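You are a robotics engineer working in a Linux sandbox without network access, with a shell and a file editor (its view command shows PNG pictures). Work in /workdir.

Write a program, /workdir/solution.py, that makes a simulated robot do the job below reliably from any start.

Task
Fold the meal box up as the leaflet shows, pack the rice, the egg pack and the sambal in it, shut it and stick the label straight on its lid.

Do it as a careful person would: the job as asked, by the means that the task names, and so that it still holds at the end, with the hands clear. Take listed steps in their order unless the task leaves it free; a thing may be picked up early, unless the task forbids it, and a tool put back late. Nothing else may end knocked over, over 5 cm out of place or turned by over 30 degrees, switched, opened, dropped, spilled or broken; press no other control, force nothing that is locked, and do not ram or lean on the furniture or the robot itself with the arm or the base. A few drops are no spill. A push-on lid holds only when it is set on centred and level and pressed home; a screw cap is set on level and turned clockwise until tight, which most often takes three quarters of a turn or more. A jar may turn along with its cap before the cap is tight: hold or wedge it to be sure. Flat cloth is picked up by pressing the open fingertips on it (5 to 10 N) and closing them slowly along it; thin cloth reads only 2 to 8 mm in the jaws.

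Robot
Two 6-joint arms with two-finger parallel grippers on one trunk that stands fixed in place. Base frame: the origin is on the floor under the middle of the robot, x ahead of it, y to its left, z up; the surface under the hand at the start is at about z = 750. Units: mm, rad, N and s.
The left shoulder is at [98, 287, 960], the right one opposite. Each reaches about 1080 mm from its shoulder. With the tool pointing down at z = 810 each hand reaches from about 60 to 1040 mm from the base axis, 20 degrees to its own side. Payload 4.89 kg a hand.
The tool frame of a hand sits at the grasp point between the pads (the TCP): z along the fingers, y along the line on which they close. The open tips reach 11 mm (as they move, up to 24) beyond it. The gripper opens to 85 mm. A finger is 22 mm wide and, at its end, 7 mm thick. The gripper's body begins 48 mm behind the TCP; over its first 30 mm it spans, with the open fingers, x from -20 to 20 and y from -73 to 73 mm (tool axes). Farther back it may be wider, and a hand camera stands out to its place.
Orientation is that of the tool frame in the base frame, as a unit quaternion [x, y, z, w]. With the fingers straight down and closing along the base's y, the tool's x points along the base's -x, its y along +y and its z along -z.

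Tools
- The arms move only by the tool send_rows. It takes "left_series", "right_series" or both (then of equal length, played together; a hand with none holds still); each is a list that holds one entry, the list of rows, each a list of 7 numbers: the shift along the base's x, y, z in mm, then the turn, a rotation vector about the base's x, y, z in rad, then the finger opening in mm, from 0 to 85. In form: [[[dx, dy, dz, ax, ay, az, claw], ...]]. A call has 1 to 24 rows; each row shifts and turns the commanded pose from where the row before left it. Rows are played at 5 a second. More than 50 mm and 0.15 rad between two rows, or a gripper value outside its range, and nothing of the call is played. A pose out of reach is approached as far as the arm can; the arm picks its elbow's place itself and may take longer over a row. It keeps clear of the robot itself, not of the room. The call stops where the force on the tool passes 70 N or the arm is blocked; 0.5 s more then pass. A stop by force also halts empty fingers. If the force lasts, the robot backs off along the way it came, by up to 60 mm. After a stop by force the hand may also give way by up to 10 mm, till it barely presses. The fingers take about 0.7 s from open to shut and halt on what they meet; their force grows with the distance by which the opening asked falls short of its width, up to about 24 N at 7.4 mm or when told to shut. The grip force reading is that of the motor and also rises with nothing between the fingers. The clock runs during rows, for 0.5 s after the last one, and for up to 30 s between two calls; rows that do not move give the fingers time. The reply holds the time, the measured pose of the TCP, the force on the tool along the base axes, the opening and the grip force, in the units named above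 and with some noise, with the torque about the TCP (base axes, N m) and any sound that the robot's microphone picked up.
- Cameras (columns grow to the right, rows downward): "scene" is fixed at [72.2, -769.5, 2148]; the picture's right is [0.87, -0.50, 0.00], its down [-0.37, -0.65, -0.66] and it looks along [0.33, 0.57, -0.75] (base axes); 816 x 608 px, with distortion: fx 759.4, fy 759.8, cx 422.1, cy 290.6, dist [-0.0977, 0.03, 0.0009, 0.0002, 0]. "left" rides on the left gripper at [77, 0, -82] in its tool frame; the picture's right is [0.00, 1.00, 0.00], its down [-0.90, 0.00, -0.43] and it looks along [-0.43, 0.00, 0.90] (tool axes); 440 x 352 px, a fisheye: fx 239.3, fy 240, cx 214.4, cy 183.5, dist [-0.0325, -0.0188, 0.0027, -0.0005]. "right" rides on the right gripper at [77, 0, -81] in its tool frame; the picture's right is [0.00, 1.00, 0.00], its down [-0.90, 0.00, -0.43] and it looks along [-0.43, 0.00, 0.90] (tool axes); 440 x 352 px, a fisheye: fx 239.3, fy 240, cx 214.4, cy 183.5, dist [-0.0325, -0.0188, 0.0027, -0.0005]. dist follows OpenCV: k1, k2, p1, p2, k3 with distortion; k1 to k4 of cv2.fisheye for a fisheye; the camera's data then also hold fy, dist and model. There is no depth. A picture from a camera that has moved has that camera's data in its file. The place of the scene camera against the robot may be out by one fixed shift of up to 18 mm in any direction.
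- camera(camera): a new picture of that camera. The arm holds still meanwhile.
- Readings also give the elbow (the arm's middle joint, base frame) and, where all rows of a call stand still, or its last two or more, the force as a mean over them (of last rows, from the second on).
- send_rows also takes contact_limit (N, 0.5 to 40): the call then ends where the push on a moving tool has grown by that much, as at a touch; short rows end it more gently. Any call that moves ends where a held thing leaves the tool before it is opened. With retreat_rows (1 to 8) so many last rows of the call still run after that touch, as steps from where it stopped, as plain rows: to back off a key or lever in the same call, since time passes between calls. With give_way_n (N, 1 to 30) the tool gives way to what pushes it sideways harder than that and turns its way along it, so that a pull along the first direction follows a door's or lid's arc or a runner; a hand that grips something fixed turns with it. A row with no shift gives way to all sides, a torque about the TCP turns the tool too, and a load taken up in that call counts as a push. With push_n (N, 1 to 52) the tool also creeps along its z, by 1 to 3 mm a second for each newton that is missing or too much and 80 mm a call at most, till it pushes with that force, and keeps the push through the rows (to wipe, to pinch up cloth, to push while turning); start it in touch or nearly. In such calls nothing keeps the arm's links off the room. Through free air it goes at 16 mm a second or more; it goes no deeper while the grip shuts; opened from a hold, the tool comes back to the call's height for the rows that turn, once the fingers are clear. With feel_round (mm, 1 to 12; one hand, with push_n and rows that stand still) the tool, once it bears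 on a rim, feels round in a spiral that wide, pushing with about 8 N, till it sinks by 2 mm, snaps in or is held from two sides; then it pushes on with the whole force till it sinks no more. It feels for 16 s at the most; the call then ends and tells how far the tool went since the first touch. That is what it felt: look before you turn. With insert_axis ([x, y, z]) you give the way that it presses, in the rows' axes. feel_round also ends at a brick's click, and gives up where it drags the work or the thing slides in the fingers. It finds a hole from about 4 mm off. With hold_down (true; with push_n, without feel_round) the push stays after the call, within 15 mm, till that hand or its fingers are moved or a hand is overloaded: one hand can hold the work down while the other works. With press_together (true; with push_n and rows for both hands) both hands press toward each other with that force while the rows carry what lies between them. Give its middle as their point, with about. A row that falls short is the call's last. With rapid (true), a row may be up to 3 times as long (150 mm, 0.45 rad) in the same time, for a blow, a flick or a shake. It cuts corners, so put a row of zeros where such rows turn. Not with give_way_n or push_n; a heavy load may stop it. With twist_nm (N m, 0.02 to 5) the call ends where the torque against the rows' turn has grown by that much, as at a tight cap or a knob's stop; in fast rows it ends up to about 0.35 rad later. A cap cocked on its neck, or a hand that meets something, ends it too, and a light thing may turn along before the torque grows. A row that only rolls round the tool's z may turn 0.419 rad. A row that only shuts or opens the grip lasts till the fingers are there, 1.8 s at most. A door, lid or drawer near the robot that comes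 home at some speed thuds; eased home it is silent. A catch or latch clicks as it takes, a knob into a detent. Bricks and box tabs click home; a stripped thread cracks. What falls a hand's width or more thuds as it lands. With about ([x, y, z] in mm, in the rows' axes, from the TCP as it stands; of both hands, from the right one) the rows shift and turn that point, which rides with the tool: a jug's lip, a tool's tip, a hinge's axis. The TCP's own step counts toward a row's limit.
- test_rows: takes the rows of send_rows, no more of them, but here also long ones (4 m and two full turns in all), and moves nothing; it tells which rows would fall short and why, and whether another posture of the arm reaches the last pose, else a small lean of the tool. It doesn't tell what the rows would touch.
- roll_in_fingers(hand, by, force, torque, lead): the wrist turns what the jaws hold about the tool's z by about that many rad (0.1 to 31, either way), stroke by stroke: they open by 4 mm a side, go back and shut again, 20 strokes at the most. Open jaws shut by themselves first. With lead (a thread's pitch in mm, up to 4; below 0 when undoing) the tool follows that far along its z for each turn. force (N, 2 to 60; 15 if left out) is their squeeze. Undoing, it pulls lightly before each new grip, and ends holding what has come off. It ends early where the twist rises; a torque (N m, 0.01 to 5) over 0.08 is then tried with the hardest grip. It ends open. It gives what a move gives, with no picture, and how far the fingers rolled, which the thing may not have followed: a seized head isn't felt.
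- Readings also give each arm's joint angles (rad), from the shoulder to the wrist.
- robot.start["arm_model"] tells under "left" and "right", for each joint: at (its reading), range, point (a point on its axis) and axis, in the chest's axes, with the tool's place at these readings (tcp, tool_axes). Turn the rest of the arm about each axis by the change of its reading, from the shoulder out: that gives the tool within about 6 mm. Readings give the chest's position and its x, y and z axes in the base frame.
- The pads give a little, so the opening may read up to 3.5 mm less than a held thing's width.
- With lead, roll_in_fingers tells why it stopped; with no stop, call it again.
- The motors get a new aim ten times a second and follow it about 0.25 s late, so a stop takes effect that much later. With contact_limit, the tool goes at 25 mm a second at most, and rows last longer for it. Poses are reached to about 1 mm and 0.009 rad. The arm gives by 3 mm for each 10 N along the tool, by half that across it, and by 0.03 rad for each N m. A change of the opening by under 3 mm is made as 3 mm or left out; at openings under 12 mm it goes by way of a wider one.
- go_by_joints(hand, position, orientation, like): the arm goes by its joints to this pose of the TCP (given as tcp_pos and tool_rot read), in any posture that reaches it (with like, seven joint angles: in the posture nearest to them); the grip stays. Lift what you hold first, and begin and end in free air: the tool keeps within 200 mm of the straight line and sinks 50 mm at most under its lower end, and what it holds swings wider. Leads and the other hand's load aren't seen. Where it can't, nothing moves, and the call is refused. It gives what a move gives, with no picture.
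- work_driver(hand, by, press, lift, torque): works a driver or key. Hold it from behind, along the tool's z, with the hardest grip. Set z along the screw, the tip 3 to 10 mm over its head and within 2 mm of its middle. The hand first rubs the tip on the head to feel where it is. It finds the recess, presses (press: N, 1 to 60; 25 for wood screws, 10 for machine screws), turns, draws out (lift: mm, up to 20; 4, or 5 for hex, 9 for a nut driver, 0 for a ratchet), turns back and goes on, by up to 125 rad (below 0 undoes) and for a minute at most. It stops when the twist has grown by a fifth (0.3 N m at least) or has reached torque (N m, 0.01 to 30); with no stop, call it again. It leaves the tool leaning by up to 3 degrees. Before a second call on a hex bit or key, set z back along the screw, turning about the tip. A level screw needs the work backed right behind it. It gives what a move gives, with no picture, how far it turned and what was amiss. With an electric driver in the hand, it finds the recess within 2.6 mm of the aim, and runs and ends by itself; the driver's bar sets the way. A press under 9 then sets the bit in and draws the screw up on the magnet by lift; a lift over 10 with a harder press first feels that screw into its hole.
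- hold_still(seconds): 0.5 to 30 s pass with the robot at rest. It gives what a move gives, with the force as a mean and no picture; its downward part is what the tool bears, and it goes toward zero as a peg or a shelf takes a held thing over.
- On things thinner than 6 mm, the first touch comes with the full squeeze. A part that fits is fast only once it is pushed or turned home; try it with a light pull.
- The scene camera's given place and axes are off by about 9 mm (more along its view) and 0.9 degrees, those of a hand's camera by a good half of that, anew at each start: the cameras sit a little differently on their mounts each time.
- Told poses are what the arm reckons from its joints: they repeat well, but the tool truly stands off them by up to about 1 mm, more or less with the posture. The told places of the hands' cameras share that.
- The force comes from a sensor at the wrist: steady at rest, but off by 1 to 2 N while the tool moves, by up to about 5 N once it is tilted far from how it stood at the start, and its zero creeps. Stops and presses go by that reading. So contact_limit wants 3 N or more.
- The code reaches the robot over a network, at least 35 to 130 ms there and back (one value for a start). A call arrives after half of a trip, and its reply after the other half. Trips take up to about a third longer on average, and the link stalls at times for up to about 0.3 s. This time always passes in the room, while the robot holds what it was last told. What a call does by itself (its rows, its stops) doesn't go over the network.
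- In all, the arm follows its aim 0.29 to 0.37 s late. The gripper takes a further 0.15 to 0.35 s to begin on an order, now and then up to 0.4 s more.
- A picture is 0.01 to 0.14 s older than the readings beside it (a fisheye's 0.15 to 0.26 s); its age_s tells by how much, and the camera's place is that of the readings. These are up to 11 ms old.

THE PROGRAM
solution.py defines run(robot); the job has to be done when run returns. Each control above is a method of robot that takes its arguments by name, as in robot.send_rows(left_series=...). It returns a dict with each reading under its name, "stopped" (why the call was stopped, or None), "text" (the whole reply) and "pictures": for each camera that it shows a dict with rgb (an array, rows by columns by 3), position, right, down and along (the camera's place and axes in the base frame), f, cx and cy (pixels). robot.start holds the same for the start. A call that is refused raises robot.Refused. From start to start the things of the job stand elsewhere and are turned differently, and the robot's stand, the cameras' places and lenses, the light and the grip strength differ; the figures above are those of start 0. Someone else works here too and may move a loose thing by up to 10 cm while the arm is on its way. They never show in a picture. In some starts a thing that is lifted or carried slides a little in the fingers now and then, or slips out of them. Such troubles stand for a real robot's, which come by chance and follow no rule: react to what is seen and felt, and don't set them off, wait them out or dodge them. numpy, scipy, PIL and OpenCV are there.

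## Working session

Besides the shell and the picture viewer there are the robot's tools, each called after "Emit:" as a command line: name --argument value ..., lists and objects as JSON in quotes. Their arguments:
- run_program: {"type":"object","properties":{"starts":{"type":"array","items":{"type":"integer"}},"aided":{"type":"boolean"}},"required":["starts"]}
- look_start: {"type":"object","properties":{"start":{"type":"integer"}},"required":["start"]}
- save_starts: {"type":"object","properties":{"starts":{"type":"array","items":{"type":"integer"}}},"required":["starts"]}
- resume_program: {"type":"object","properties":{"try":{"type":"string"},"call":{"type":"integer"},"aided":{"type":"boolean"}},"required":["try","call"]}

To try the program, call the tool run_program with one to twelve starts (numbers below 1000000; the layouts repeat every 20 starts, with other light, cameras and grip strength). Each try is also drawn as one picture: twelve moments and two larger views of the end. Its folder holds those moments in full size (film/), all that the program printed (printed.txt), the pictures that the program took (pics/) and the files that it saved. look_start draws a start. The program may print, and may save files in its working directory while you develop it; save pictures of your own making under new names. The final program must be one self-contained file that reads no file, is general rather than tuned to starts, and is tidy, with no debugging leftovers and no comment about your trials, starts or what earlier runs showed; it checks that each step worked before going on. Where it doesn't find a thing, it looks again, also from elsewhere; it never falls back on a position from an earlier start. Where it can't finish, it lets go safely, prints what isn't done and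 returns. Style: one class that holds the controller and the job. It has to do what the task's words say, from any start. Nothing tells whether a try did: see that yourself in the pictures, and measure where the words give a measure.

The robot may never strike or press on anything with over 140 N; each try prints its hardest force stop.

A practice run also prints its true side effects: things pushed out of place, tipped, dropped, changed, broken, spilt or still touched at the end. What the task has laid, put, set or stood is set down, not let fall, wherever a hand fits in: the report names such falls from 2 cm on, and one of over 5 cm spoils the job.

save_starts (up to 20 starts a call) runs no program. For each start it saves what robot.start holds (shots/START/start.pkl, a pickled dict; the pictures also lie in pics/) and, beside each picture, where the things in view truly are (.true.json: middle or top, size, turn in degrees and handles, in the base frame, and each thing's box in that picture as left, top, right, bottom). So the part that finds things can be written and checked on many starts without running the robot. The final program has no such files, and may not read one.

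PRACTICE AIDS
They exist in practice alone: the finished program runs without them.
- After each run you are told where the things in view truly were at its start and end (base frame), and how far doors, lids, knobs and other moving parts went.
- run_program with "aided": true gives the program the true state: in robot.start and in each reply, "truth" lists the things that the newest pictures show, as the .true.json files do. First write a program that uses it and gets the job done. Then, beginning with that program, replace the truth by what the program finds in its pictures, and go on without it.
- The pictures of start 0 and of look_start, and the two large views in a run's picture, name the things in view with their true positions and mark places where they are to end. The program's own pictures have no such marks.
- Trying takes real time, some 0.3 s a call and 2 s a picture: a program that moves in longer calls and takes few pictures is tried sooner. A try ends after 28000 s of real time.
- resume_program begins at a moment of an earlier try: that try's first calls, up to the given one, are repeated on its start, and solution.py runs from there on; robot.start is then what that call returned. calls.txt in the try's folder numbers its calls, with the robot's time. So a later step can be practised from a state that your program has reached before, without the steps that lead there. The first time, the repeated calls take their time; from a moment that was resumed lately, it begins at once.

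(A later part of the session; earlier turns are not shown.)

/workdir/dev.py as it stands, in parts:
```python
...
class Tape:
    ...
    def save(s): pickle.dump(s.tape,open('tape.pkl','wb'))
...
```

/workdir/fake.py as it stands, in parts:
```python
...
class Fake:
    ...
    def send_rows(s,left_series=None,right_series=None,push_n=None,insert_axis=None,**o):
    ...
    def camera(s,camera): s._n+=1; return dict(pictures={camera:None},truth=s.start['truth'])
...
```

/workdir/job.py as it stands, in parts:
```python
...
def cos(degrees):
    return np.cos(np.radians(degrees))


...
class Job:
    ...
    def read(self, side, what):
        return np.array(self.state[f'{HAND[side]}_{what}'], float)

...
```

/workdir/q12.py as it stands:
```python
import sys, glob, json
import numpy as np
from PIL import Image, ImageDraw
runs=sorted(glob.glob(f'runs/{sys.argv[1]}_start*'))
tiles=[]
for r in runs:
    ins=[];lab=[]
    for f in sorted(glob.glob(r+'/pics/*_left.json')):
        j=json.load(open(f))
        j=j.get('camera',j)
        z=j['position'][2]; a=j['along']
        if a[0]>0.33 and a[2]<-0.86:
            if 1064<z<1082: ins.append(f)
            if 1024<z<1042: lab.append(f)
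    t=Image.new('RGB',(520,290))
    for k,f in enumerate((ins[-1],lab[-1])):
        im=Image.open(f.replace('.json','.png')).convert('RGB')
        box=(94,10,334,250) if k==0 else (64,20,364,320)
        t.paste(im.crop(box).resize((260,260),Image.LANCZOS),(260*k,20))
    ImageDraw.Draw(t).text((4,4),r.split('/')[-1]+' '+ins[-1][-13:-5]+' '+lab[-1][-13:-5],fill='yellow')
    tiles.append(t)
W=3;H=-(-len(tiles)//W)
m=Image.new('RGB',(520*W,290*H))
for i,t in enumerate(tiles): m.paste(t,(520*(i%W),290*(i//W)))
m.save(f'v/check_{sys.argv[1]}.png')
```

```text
truly, at the start (base frame, mm): meal box middle [515.0, 74.0, 751.0], turned -90.0 degrees; rice middle [590.0, 389.0, 768.0], turned -111.0 degrees; meal box inside top [519.0, 74.0, 753.0], turned -90.0 degrees; egg pack middle [669.0, 359.0, 768.0], turned -111.0 degrees; sambal middle [744.0, 330.0, 767.0], turned -111.0 degrees; label middle [596.0, -317.0, 825.0], turned -68.0 degrees; label feeder middle [630.0, -303.0, 787.0], turned -68.0 degrees; meal box right back ear middle [610.0, -48.0, 751.0], turned to 0.0 degrees (shut 90.0, open 0.0); meal box right lid wing middle [706.0, -41.0, 751.0], turned to 0.0 degrees (shut 90.0, open 0.0); meal box right inner wall middle [514.0, -140.0, 751.0], turned to 0.0 degrees (shut 90.0, open 0.0); meal box right wall top middle [514.0, -101.0, 751.0], turned to 0.0 degrees (shut 90.0, open 0.0); meal box right outer wall middle [514.0, -61.0, 751.0], turned to -0.0 degrees (shut 90.0, open 0.0); meal board middle [674.0, 357.0, 765.0], turned -111.0 degrees; meal box back wall middle [612.0, 74.0, 751.0], turned to -0.0 degrees (shut 90.0, open 0.0); meal box lid middle [707.0, 73.0, 751.0], turned to -0.0 degrees (shut 90.0, open 0.0); meal box right front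 ear middle [418.0, -47.0, 751.0], turned to -0.0 degrees (shut 90.0, open 0.0)
truly, at the end (base frame, mm): label middle [521.0, -2.0, 824.0], turned -96.0 degrees; meal box right wall top middle [515.0, -76.0, 824.0], turned to 93.0 degrees (shut 90.0, open 0.0); meal box left wall top middle [531.0, 114.0, 825.0], turned to 87.0 degrees (shut 90.0, open 0.0); meal box right outer wall middle [514.0, -79.0, 788.0], turned to 89.6 degrees (shut 90.0, open 0.0); meal box left outer wall middle [531.0, 117.0, 788.0], turned to 89.6 degrees (shut 90.0, open 0.0); meal box right lid wing middle [517.0, -68.0, 795.0], turned to 89.2 degrees (shut 90.0, open 0.0); meal box left lid wing middle [532.0, 106.0, 795.0], turned to 89.2 degrees (shut 90.0, open 0.0); meal box right inner wall middle [515.0, -72.0, 788.0], turned to 86.4 degrees (shut 90.0, open 0.0); meal box left inner wall middle [531.0, 110.0, 789.0], turned to 92.4 degrees (shut 90.0, open 0.0); label feeder middle [630.0, -303.0, 787.0], turned -68.0 degrees; meal board middle [674.0, 357.0, 765.0], turned -111.0 degrees; meal box lid middle [523.0, 19.0, 822.0], turned to 91.5 degrees (shut 90.0, open 0.0); meal box front wall middle [462.0, 24.0, 788.0], turned to 89.4 degrees (shut 90.0, open 0.0); meal box tuck flap middle [465.0, 24.0, 787.0], turned to 88.1 degrees (shut 90.0, open 0.0); meal box back wall middle [583.0, 14.0, 788.0], turned to 90.8 degrees (shut 90.0, open 0.0)
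truly, parts that move: meal box right back ear turns from 90 (shut) to 0 (open) degrees: 0 at the start, -42.2 to 148 on the way, 89.6 at the end; meal box right lid wing turns from 90 (shut) to 0 (open) degrees: 0 at the start, 0 to 147.5 on the way, 89.2 at the end; meal box right inner wall turns from 90 (shut) to 0 (open) degrees: 0 at the start, 0 to 136.7 on the way, 86.4 at the end; meal box right wall top turns from 90 (shut) to 0 (open) degrees: 0 at the start, -0.6 to 94.3 on the way, 93 at the end; meal box right outer wall turns from 90 (shut) to 0 (open) degrees: -0 at the start, -0.3 to 90.3 on the way, 89.6 at the end; meal box back wall turns from 90 (shut) to 0 (open) degrees: -0 at the start, -0 to 152.3 on the way, 90.8 at the end; meal box lid turns from 90 (shut) to 0 (open) degrees: -0 at the start, -1.8 to 91.5 on the way, 91.5 at the end; meal box right front ear turns from 90 (shut) to 0 (open) degrees: -0 at the start, -10.9 to 151.8 on the way, 89.5 at the end
The label lies 1 mm and 0.5 degrees from its place.
The box is packed, shut and labelled.

start 90011: the program ran to its end; ended at 845 s after 549 calls; force stops 0; side effects: none; picture: runs/085_start90011/film.png
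truly, at the start (base frame, mm): meal box middle [505.0, -77.0, 751.0], turned -127.0 degrees; rice middle [556.0, 254.0, 768.0], turned 48.0 degrees; meal box inside top [508.0, -80.0, 753.0], turned -127.0 degrees; egg pack middle [492.0, 311.0, 768.0], turned 48.0 degrees; sambal middle [432.0, 364.0, 767.0], turned 48.0 degrees; label middle [624.0, -431.0, 825.0], turned -84.0 degrees; meal box back wall middle [583.0, -135.0, 751.0], turned to -0.0 degrees (shut 90.0, open 0.0); meal box right back ear middle [509.0, -232.0, 751.0], turned to 0.0 degrees (shut 90.0, open 0.0); meal box right outer wall middle [424.0, -186.0, 751.0], turned to -0.0 degrees (shut 90.0, open 0.0); meal box right lid wing middle [591.0, -284.0, 751.0], turned to 0.0 degrees (shut 90.0, open 0.0); meal box lid middle [659.0, -192.0, 751.0], turned to -0.0 degrees (shut 90.0, open 0.0); meal board middle [489.0, 314.0, 765.0], turned 48.0 degrees; meal box right wall top middle [400.0, -218.0, 751.0], turned to 0.0 degrees (shut 90.0, open 0.0); meal box right inner wall middle [377.0, -249.0, 751.0], turned to 0.0 degrees (shut 90.0, open 0.0); meal box left back ear middle [655.0, -36.0, 751.0], turned to 0.0 degrees (shut 90.0, open 0.0); meal box right front ear middle [355.0, -118.0, 751.0], turned to -0.0 degrees (shut 90.0, open 0.0)
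truly, at the end (base frame, mm): label middle [509.0, -142.0, 824.0], turned -90.0 degrees; meal box left wall top middle [509.0, -22.0, 825.0], turned to 86.7 degrees (shut 90.0, open 0.0); meal box right wall top middle [508.0, -213.0, 824.0], turned to 93.1 degrees (shut 90.0, open 0.0); meal box left outer wall middle [509.0, -19.0, 788.0], turned to 89.6 degrees (shut 90.0, open 0.0); meal box right outer wall middle [508.0, -216.0, 788.0], turned to 89.6 degrees (shut 90.0, open 0.0); meal box right lid wing middle [510.0, -205.0, 795.0], turned to 89.2 degrees (shut 90.0, open 0.0); meal box left inner wall middle [509.0, -26.0, 789.0], turned to 92.8 degrees (shut 90.0, open 0.0); meal box right inner wall middle [508.0, -209.0, 788.0], turned to 86.3 degrees (shut 90.0, open 0.0); label feeder middle [661.0, -427.0, 787.0], turned -84.0 degrees; meal box lid middle [509.0, -117.0, 822.0], turned to 91.5 degrees (shut 90.0, open 0.0); meal board middle [489.0, 314.0, 765.0], turned 48.0 degrees; meal box front wall middle [448.0, -117.0, 788.0], turned to 89.4 degrees (shut 90.0, open 0.0); meal box tuck flap middle [451.0, -117.0, 787.0], turned to 88.1 degrees (shut 90.0, open 0.0); meal box back wall middle [569.0, -118.0, 788.0], turned to 90.8 degrees (shut 90.0, open 0.0)
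truly, parts that move: meal box back wall turns from 90 (shut) to 0 (open) degrees: -0 at the start, -0 to 152.2 on the way, 90.8 at the end; meal box right back ear turns from 90 (shut) to 0 (open) degrees: 0 at the start, -41.8 to 150.4 on the way, 89.6 at the end; meal box right outer wall turns from 90 (shut) to 0 (open) degrees: -0 at the start, -0.1 to 90.3 on the way, 89.6 at the end; meal box right lid wing turns from 90 (shut) to 0 (open) degrees: 0 at the start, 0 to 149.8 on the way, 89.2 at the end; meal box lid turns from 90 (shut) to 0 (open) degrees: -0 at the start, -0 to 91.5 on the way, 91.5 at the end; meal box right wall top turns from 90 (shut) to 0 (open) degrees: 0 at the start, -0.4 to 94.3 on the way, 93.1 at the end; meal box right inner wall turns from 90 (shut) to 0 (open) degrees: 0 at the start, 0 to 136.7 on the way, 86.3 at the end; meal box left back ear turns from 90 (shut) to 0 (open) degrees: 0 at the start, -41.8 to 148.4 on the way, 89.6 at the end
The label lies 4 mm and 0.1 degrees from its place.
The box is packed, shut and labelled.

start 90018: the program ran to its end; ended at 788 s after 512 calls; force stops 0; side effects: none; picture: runs/085_start90018/film.png
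truly, at the start (base frame, mm): meal box middle [601.0, -41.0, 751.0], turned -89.0 degrees; rice middle [749.0, 355.0, 768.0], turned 111.0 degrees; meal box inside top [605.0, -41.0, 753.0], turned -89.0 degrees; egg pack middle [670.0, 325.0, 768.0], turned 111.0 degrees; sambal middle [595.0, 296.0, 767.0], turned 111.0 degrees; label middle [636.0, -407.0, 825.0], turned -90.0 degrees; meal board middle [665.0, 323.0, 765.0], turned 111.0 degrees; meal box left inner wall middle [596.0, 173.0, 751.0], turned to 0.0 degrees (shut 90.0, open 0.0); meal box right front ear middle [508.0, -166.0, 751.0], turned to -0.0 degrees (shut 90.0, open 0.0); meal box left wall top middle [597.0, 134.0, 751.0], turned to 0.0 degrees (shut 90.0, open 0.0); meal box right outer wall middle [604.0, -176.0, 751.0], turned to -0.0 degrees (shut 90.0, open 0.0); meal box front wall middle [504.0, -43.0, 751.0], turned to 0.0 degrees (shut 90.0, open 0.0); meal box right wall top middle [605.0, -216.0, 751.0], turned to 0.0 degrees (shut 90.0, open 0.0); meal box right inner wall middle [606.0, -255.0, 751.0], turned to 0.0 degrees (shut 90.0, open 0.0); meal box left outer wall middle [598.0, 94.0, 751.0], turned to -0.0 degrees (shut 90.0, open 0.0); meal box right back ear middle [699.0, -161.0, 751.0], turned to 0.0 degrees (shut 90.0, open 0.0)
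truly, at the end (base frame, mm): label middle [584.0, -89.0, 824.0], turned -101.0 degrees; meal box right wall top middle [570.0, -164.0, 824.0], turned to 93.1 degrees (shut 90.0, open 0.0); meal box left wall top middle [607.0, 23.0, 825.0], turned to 89.8 degrees (shut 90.0, open 0.0); meal box right outer wall middle [570.0, -167.0, 788.0], turned to 89.6 degrees (shut 90.0, open 0.0); meal box left outer wall middle [607.0, 26.0, 788.0], turned to 89.6 degrees (shut 90.0, open 0.0); meal box right lid wing middle [574.0, -156.0, 795.0], turned to 89.2 degrees (shut 90.0, open 0.0); meal box left lid wing middle [607.0, 15.0, 795.0], turned to 89.2 degrees (shut 90.0, open 0.0); meal box right inner wall middle [571.0, -160.0, 788.0], turned to 86.4 degrees (shut 90.0, open 0.0); meal box left inner wall middle [606.0, 19.0, 789.0], turned to 89.6 degrees (shut 90.0, open 0.0); label feeder middle [673.0, -407.0, 787.0], turned -90.0 degrees; meal board middle [665.0, 323.0, 765.0], turned 111.0 degrees; meal box lid middle [589.0, -70.0, 822.0], turned to 91.5 degrees (shut 90.0, open 0.0); meal box front wall middle [529.0, -59.0, 788.0], turned to 89.4 degrees (shut 90.0, open 0.0)
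truly, parts that move: meal box left inner wall turns from 90 (shut) to 0 (open) degrees: 0 at the start, 0 to 137.5 on the way, 89.6 at the end; meal box right front ear turns from 90 (shut) to 0 (open) degrees: -0 at the start, -8.9 to 149.4 on the way, 89.5 at the end; meal box left wall top turns from 90 (shut) to 0 (open) degrees: 0 at the start, -0.6 to 90.9 on the way, 89.8 at the end; meal box right outer wall turns from 90 (shut) to 0 (open) degrees: -0 at the start, -0 to 90.3 on the way, 89.6 at the end; meal box front wall turns from 90 (shut) to 0 (open) degrees: 0 at the start, 0 to 147.6 on the way, 89.4 at the end; meal box right wall top turns from 90 (shut) to 0 (open) degrees: 0 at the start, -0.6 to 94.4 on the way, 93.1 at the end; meal box right inner wall turns from 90 (shut) to 0 (open) degrees: 0 at the start, 0 to 135.8 on the way, 86.4 at the end; meal box left outer wall turns from 90 (shut) to 0 (open) degrees: -0 at the start, -0.3 to 90.3 on the way, 89.6 at the end
The label lies 1 mm and 0.4 degrees from its place.
The box is packed, shut and labelled.
```

```bash
cd /workdir; python q12.py 085; sed -n 75,135p runs/085_start715/calls.txt | cut -c1-200; ls runs/085_start715/pics/*.png | sed 's/.*\///' | sed -n 28,60p | tr '\n' ' '
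```

```text
75 119.8 s send_rows
76 119.9 s camera
77 120.0 s camera
78 121.8 s send_rows
79 121.8 s camera
80 121.9 s camera
81 123.4 s send_rows
82 125.7 s send_rows
83 125.8 s camera
84 125.9 s camera
85 129.4 s send_rows
86 135.6 s send_rows
87 138.0 s send_rows
88 142.5 s hold_still
89 146.5 s send_rows
90 148.8 s send_rows
91 149.8 s send_rows
92 150.9 s send_rows
93 152.2 s send_rows
94 153.7 s send_rows
95 153.7 s camera
96 153.8 s camera
97 157.3 s send_rows
98 157.3 s camera
99 157.5 s camera
100 158.7 s send_rows
101 160.4 s send_rows
102 162.2 s send_rows
103 163.9 s send_rows
104 166.2 s send_rows
105 167.5 s send_rows
106 167.6 s camera
107 167.7 s camera
108 169.5 s send_rows
109 169.6 s camera
110 169.7 s camera
111 171.2 s send_rows
112 173.5 s send_rows
113 173.5 s camera
114 173.6 s camera
115 175.6 s send_rows
116 177.7 s send_rows
117 179.4 s send_rows
118 180.9 s send_rows
119 182.4 s send_rows
120 184.0 s send_rows
121 185.5 s send_rows
122 187.0 s send_rows
123 188.5 s send_rows
124 190.0 s send_rows
125 191.3 s send_rows
126 192.7 s send_rows
127 194.0 s send_rows
128 195.3 s send_rows
129 196.3 s send_rows
130 198.7 s send_rows
131 202.6 s send_rows
132 204.5 s send_rows
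133 208.2 s send_rows
134 209.7 s send_rows
135 209.8 s camera
100_right.png 103_left.png 104_right.png 118_left.png 119_right.png 122_left.png 123_right.png 131_left.png 132_right.png 134_left.png 135_right.png 138_left.png 139_right.png 164_left.png 165_right.png 167_left.png 168_right.png 171_left.png 172_right.png 197_left.png 198_right.png 200_left.png 201_right.png 205_left.png 206_right.png 216_left.png 217_right.png 219_left.png 220_right.png 224_left.png 225_right.png 227_left.png 228_right.png 
```

View /workdir/v/check_085.png

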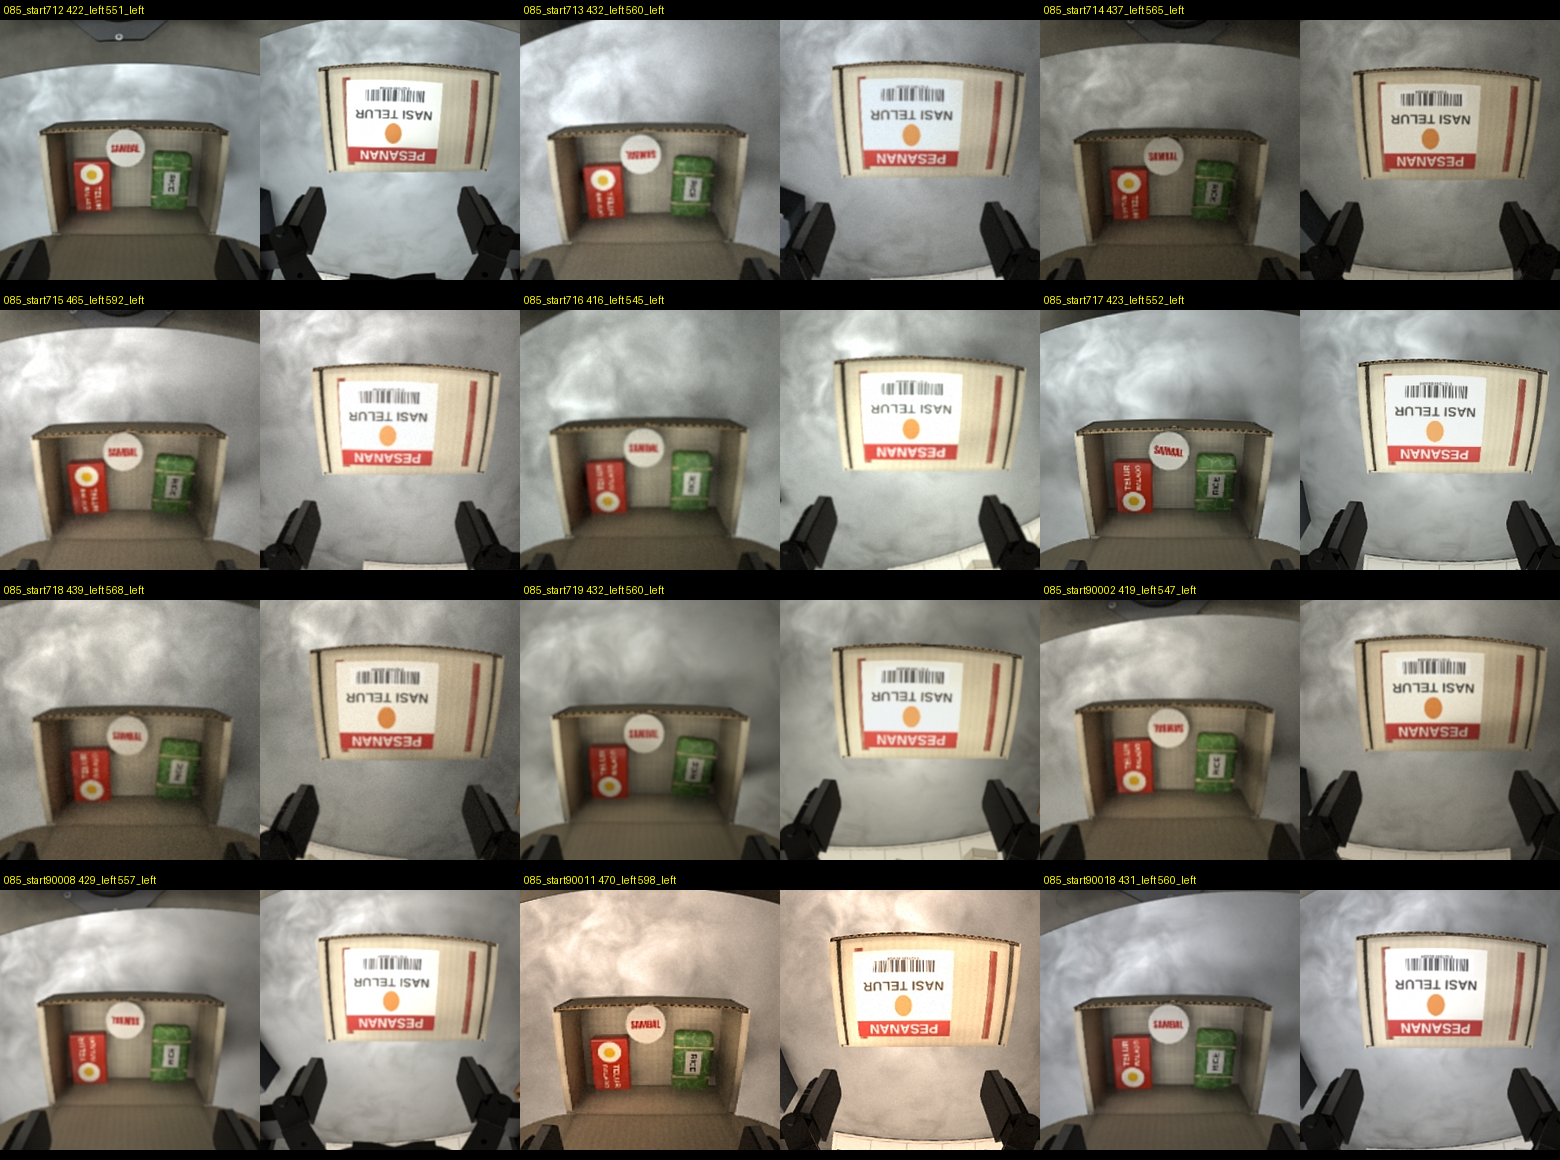

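View /workdir/runs/085_start715/film.png

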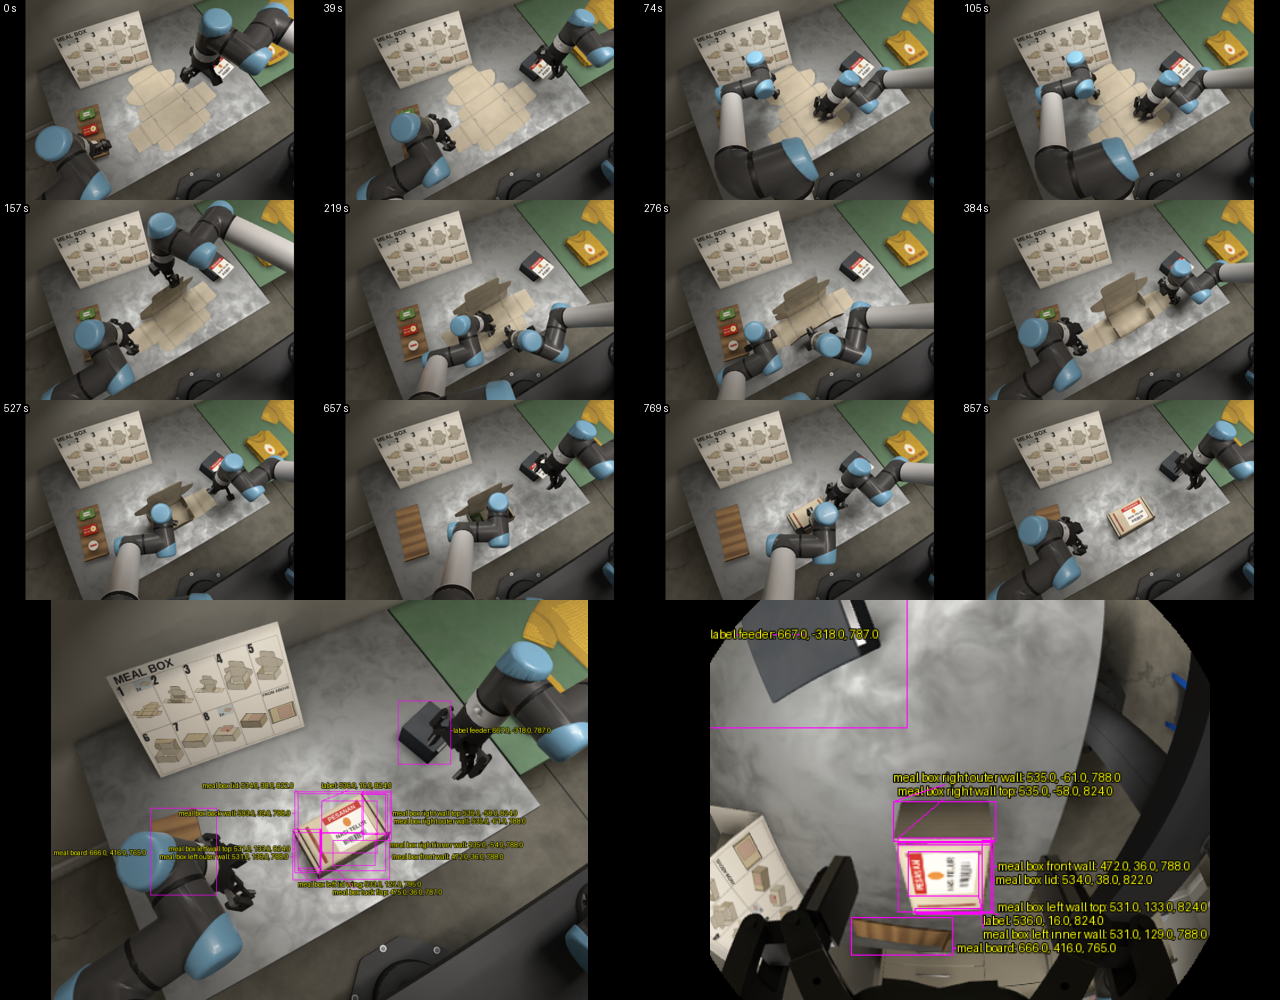

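```bash
cd /workdir; cat > solution.py <<'E'
import numpy as np
def run(robot):
    s=robot.start
    for k in s:
        if k not in ('pictures','arm_model','text'): print(k, s[k])
    for c in ('scene','left','right'): robot.camera(camera=c)
E
md5sum final_084.py
```

```text
2cf1c45eb9959f1d84e2a69b64e0d534  final_084.py
```

Emit:
resume_program --try "085_start715" --call 128

```text
start 715: the program ran to its end; ended at 196 s after 3 calls; force stops 0; side effects: meal is still touched; meal front is still touched; picture: runs/086_start715/film.png
truly, at the start (base frame, mm): meal box middle [546.0, 10.0, 751.0], turned -82.0 degrees; rice middle [755.0, 401.0, 768.0], turned 80.0 degrees; meal box inside top [550.0, 10.0, 753.0], turned -82.0 degrees; egg pack middle [671.0, 415.0, 768.0], turned 80.0 degrees; sambal middle [592.0, 429.0, 767.0], turned 80.0 degrees; label middle [632.0, -329.0, 825.0], turned -74.0 degrees; meal box left inner wall middle [517.0, 222.0, 751.0], turned to 0.0 degrees (shut 90.0, open 0.0); meal board middle [666.0, 416.0, 765.0], turned 80.0 degrees; meal box right outer wall middle [565.0, -124.0, 751.0], turned to -0.0 degrees (shut 90.0, open 0.0); meal box right wall top middle [570.0, -163.0, 751.0], turned to 0.0 degrees (shut 90.0, open 0.0); meal box left wall top middle [522.0, 183.0, 751.0], turned to 0.0 degrees (shut 90.0, open 0.0); meal box right front ear middle [468.0, -124.0, 751.0], turned to -0.0 degrees (shut 90.0, open 0.0); meal box right back ear middle [658.0, -98.0, 751.0], turned to 0.0 degrees (shut 90.0, open 0.0); meal box front wall middle [450.0, -3.0, 751.0], turned to 0.0 degrees (shut 90.0, open 0.0); meal box right inner wall middle [575.0, -202.0, 751.0], turned to 0.0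 degrees (shut 90.0, open 0.0); meal box back wall middle [642.0, 23.0, 751.0], turned to -0.0 degrees (shut 90.0, open 0.0)
truly, at the end (base frame, mm): meal box middle [531.0, 38.0, 751.0], turned -90.0 degrees; rice middle [755.0, 401.0, 768.0], turned 80.0 degrees; meal box inside top [535.0, 38.0, 753.0], turned -90.0 degrees; egg pack middle [671.0, 415.0, 768.0], turned 80.0 degrees; sambal middle [592.0, 429.0, 767.0], turned 80.0 degrees; label middle [632.0, -329.0, 825.0], turned -74.0 degrees; meal box front wall middle [435.0, 38.0, 751.0], turned to 0.0 degrees (shut 90.0, open 0.0); meal box back wall middle [597.0, 38.0, 788.0], turned to 82.4 degrees (shut 90.0, open 0.0); meal box right front ear middle [436.0, -85.0, 752.0], turned to 0.1 degrees (shut 90.0, open 0.0); meal box left outer wall middle [531.0, 173.0, 752.0], turned to 0.0 degrees (shut 90.0, open 0.0); meal box left front ear middle [435.0, 160.0, 752.0], turned to 0.1 degrees (shut 90.0, open 0.0); meal box lid middle [605.0, 38.0, 883.0], turned to 3.8 degrees (shut 90.0, open 0.0); meal box left back ear middle [604.0, 159.0, 785.0], turned to -17.0 degrees (shut 90.0, open 0.0); meal box right outer wall middle [532.0, -97.0, 752.0], turned to 0.0 degrees (shut 90.0, open 0.0); meal box right back ear middle [605.0, -83.0, 785.0], turned to -17.0 degrees (shut 90.0, open 0.0); meal box left lid wing middle [604.0, 153.0, 883.0], turned to 1.0 degrees (shut 90.0, open 0.0)
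truly, parts that move: meal box left inner wall turns from 90 (shut) to 0 (open) degrees: 0 at the start, 0 to 0 on the way, -0 at the end; meal box right outer wall turns from 90 (shut) to 0 (open) degrees: -0 at the start, -0.2 to -0 on the way, 0 at the end; meal box right wall top turns from 90 (shut) to 0 (open) degrees: 0 at the start, -0.3 to 0 on the way, -0.1 at the end; meal box left wall top turns from 90 (shut) to 0 (open) degrees: 0 at the start, 0 to 0 on the way, -0 at the end; meal box right front ear turns from 90 (shut) to 0 (open) degrees: -0 at the start, -0 to 0.1 on the way, 0.1 at the end; meal box right back ear turns from 90 (shut) to 0 (open) degrees: 0 at the start, -42.5 to 0 on the way, -17 at the end; meal box front wall turns from 90 (shut) to 0 (open) degrees: 0 at the start, 0 to 0 on the way, 0 at the end; meal box right inner wall turns from 90 (shut) to 0 (open) degrees: 0 at the start, 0 to 0.3 on the way, 0.2 at the end
stopped None
clock 195.3
left_tcp_pos [509.8, 49.2, 777.7]
left_tool_rot [0.681, 0.684, -0.187, 0.185]
left_force [-3.7, -0.3, 32.3]
left_mean force [-3.62, -0.42, 32.29]
left_still pressing with 32
left_wrist_torque [-0.36, 0.39, 0.0]
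left_gripper_width 32.1
left_gripper_force 6.7
left_joint angles [0.239, 0.55, 0.0, 2.128, 2.815, 1.054, -1.292]
left_elbow [274.0, 361.1, 1322.0]
right_tcp_pos [409.8, 5.3, 777.5]
right_tool_rot [0.709, -0.696, 0.08, -0.08]
right_force [-13.6, -2.0, 6.5]
right_mean force [-13.41, -1.72, 6.48]
right_wrist_torque [-0.16, 0.21, -0.05]
right_gripper_width 32.3
right_gripper_force 6.3
right_joint angles [0.7, 0.497, 0.0, 2.112, 2.786, 1.714, -0.901]
right_elbow [211.0, -284.0, 1333.2]
right joints allow a turn about the tool's z of [3.84, -2.094]
chest position [-1.0, -0.2, 960.0]
chest axes [[1.0, 0.0, 0.001], [0.0, 1.0, 0.0001], [-0.001, -0.0001, 1.0]]
```

```bash
cd /workdir; cp final_084.py solution.py; ls -d runs/086*; ls runs/086*/pics | tail -12
```

```text
runs/086_start715
158_scene.json
158_scene.png
159_left.json
159_left.png
160_right.json
160_right.png
```

```bash
cd /workdir; python - <<'E'
from PIL import Image
a=Image.open('runs/086_start715/pics/158_scene.png').convert('RGB')
l=Image.open('runs/086_start715/pics/159_left.png').convert('RGB')
r=Image.open('runs/086_start715/pics/160_right.png').convert('RGB')
m=Image.new('RGB',(816+440,704)); m.paste(a,(0,0)); m.paste(l,(816,0)); m.paste(r,(816,352)); m.save('v/a.png')
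E
```

```text
(no output)
```

View /workdir/v/a.png

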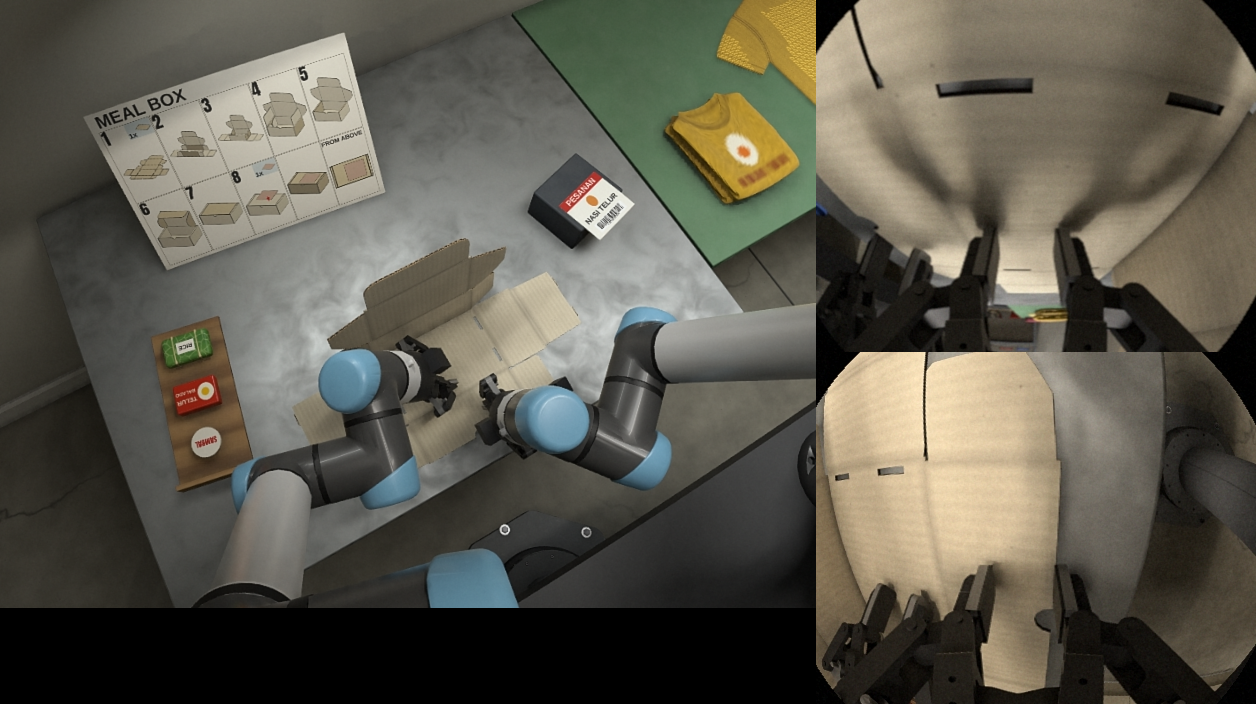

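```bash
cd /workdir; cat > solution.py <<'E'
import numpy as np
def run(robot):
    sin=lambda d:np.sin(np.radians(d)); cos=lambda d:np.cos(np.radians(d))
    arc=np.array([[75*(1-cos(a)),0,73*sin(a)] for a in range(0,52,3)])
    rows=[[*map(float,d),0.,0.,0.,30.] for d in np.diff(arc,axis=0)]+[[0.]*6+[30.]]*5
    s=robot.send_rows(right_series=[rows])
    print(s['text'])
    for c in ('scene','left','right'): robot.camera(camera=c)
E
```

```text
(no output)
```

Emit:
resume_program --try "085_start715" --call 128

```text
start 715: the program ran to its end; ended at 201 s after 4 calls; force stops 0; side effects: meal is still touched; meal front is still touched; picture: runs/087_start715/film.png
truly, at the start (base frame, mm): meal box middle [546.0, 10.0, 751.0], turned -82.0 degrees; rice middle [755.0, 401.0, 768.0], turned 80.0 degrees; meal box inside top [550.0, 10.0, 753.0], turned -82.0 degrees; egg pack middle [671.0, 415.0, 768.0], turned 80.0 degrees; sambal middle [592.0, 429.0, 767.0], turned 80.0 degrees; label middle [632.0, -329.0, 825.0], turned -74.0 degrees; meal box left inner wall middle [517.0, 222.0, 751.0], turned to 0.0 degrees (shut 90.0, open 0.0); meal board middle [666.0, 416.0, 765.0], turned 80.0 degrees; meal box right outer wall middle [565.0, -124.0, 751.0], turned to -0.0 degrees (shut 90.0, open 0.0); meal box right wall top middle [570.0, -163.0, 751.0], turned to 0.0 degrees (shut 90.0, open 0.0); meal box left wall top middle [522.0, 183.0, 751.0], turned to 0.0 degrees (shut 90.0, open 0.0); meal box right front ear middle [468.0, -124.0, 751.0], turned to -0.0 degrees (shut 90.0, open 0.0); meal box right back ear middle [658.0, -98.0, 751.0], turned to 0.0 degrees (shut 90.0, open 0.0); meal box front wall middle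 [450.0, -3.0, 751.0], turned to 0.0 degrees (shut 90.0, open 0.0); meal box right inner wall middle [575.0, -202.0, 751.0], turned to 0.0 degrees (shut 90.0, open 0.0); meal box back wall middle [642.0, 23.0, 751.0], turned to -0.0 degrees (shut 90.0, open 0.0)
truly, at the end (base frame, mm): meal box middle [533.0, 38.0, 751.0], turned -89.0 degrees; rice middle [755.0, 401.0, 768.0], turned 80.0 degrees; meal box inside top [537.0, 38.0, 753.0], turned -89.0 degrees; egg pack middle [671.0, 415.0, 768.0], turned 80.0 degrees; sambal middle [592.0, 429.0, 767.0], turned 80.0 degrees; label middle [632.0, -329.0, 825.0], turned -74.0 degrees; meal box front wall middle [450.0, 37.0, 780.0], turned to 51.4 degrees (shut 90.0, open 0.0); meal box back wall middle [598.0, 39.0, 788.0], turned to 82.4 degrees (shut 90.0, open 0.0); meal box right front ear middle [452.0, -85.0, 779.0], turned to 0.1 degrees (shut 90.0, open 0.0); meal box left front ear middle [449.0, 160.0, 779.0], turned to 0.3 degrees (shut 90.0, open 0.0); meal box left outer wall middle [531.0, 173.0, 752.0], turned to 0.3 degrees (shut 90.0, open 0.0); meal box lid middle [607.0, 39.0, 883.0], turned to 3.8 degrees (shut 90.0, open 0.0); meal box left back ear middle [604.0, 160.0, 785.0], turned to -17.0 degrees (shut 90.0, open 0.0); meal box right outer wall middle [534.0, -97.0, 752.0], turned to 0.2 degrees (shut 90.0, open 0.0); meal box right back ear middle [607.0, -82.0, 785.0], turned to -17.0 degrees (shut 90.0, open 0.0); meal box left lid wing middle [605.0, 153.0, 883.0], turned to 1.0 degrees (shut 90.0, open 0.0)
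truly, parts that move: meal box left inner wall turns from 90 (shut) to 0 (open) degrees: 0 at the start, 0 to 0 on the way, 0 at the end; meal box right outer wall turns from 90 (shut) to 0 (open) degrees: -0 at the start, -0 to 0.2 on the way, 0.2 at the end; meal box right wall top turns from 90 (shut) to 0 (open) degrees: 0 at the start, 0 to 0 on the way, 0 at the end; meal box left wall top turns from 90 (shut) to 0 (open) degrees: 0 at the start, 0 to 0 on the way, 0 at the end; meal box right front ear turns from 90 (shut) to 0 (open) degrees: -0 at the start, -0 to 0.1 on the way, 0.1 at the end; meal box right back ear turns from 90 (shut) to 0 (open) degrees: 0 at the start, -17 to 0 on the way, -17 at the end; meal box front wall turns from 90 (shut) to 0 (open) degrees: 0 at the start, 0 to 51.4 on the way, 51.4 at the end; meal box right inner wall turns from 90 (shut) to 0 (open) degrees: 0 at the start, 0 to 0 on the way, 0 at the end
clock: 200.4
left_tcp_pos: [510.7, 49.8, 778.1]
left_tool_rot: [0.679, 0.685, -0.185, 0.187]
left_force: [-1.2, -0.3, 32.3]
left_mean force: [-1.24, -0.27, 31.99]
left_still pressing with: 32
left_wrist_torque: [-0.27, 0.34, 0.11]
left_gripper_width: 31.2
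left_gripper_force: 4.9
left_joint angles: [0.239, 0.55, 0.0, 2.129, 2.82, 1.056, -1.286]
left_elbow: [274.0, 361.1, 1322.0]
right_tcp_pos: [438.5, 5.2, 834.2]
right_tool_rot: [0.709, -0.696, 0.082, -0.082]
right_force: [-10.7, -0.5, 5.7]
right_mean force: [-10.81, -0.43, 5.71]
right_wrist_torque: [-0.15, 0.09, -0.02]
right_gripper_width: 32.1
right_gripper_force: 4.9
right_joint angles: [0.665, 0.401, 0.0, 2.04, 2.627, 1.71, -0.937]
right_elbow: [186.0, -312.0, 1351.0]
right joints allow a turn about the tool's z of: [3.84, -2.094]
chest position: [-0.9, -0.2, 960.0]
chest axes: [[1.0, 0.0, 0.0009], [0.0, 1.0, 0.0001], [-0.0009, -0.0001, 1.0]]
```

```bash
cd /workdir; cp final_084.py solution.py; md5sum solution.py
```

```text
2cf1c45eb9959f1d84e2a69b64e0d534  solution.py
```

```bash
cd /workdir; cmp solution.py runs/085_start712/solution.py && cmp solution.py runs/084_start700/solution.py && echo "solution.py is the file that was tried"; python -c "import ast;ast.parse(open('solution.py').read())"; grep -h "Trouble\|Not done" runs/084_*/printed.txt runs/085_*/printed.txt | cut -c1-120
```

```text
solution.py is the file that was tried
Trouble (lift the back wall): the back stands at 2 degrees
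Trouble (pack the egg pack): the egg pack has been moved
Trouble (pack the egg pack): the egg pack has been moved
Trouble (lift the front wall): stopped in row 3 (left hand): the force on the tool passed its limit at 70 N (the reading
Trouble (lift the front wall): the front stands at 0 degrees
```

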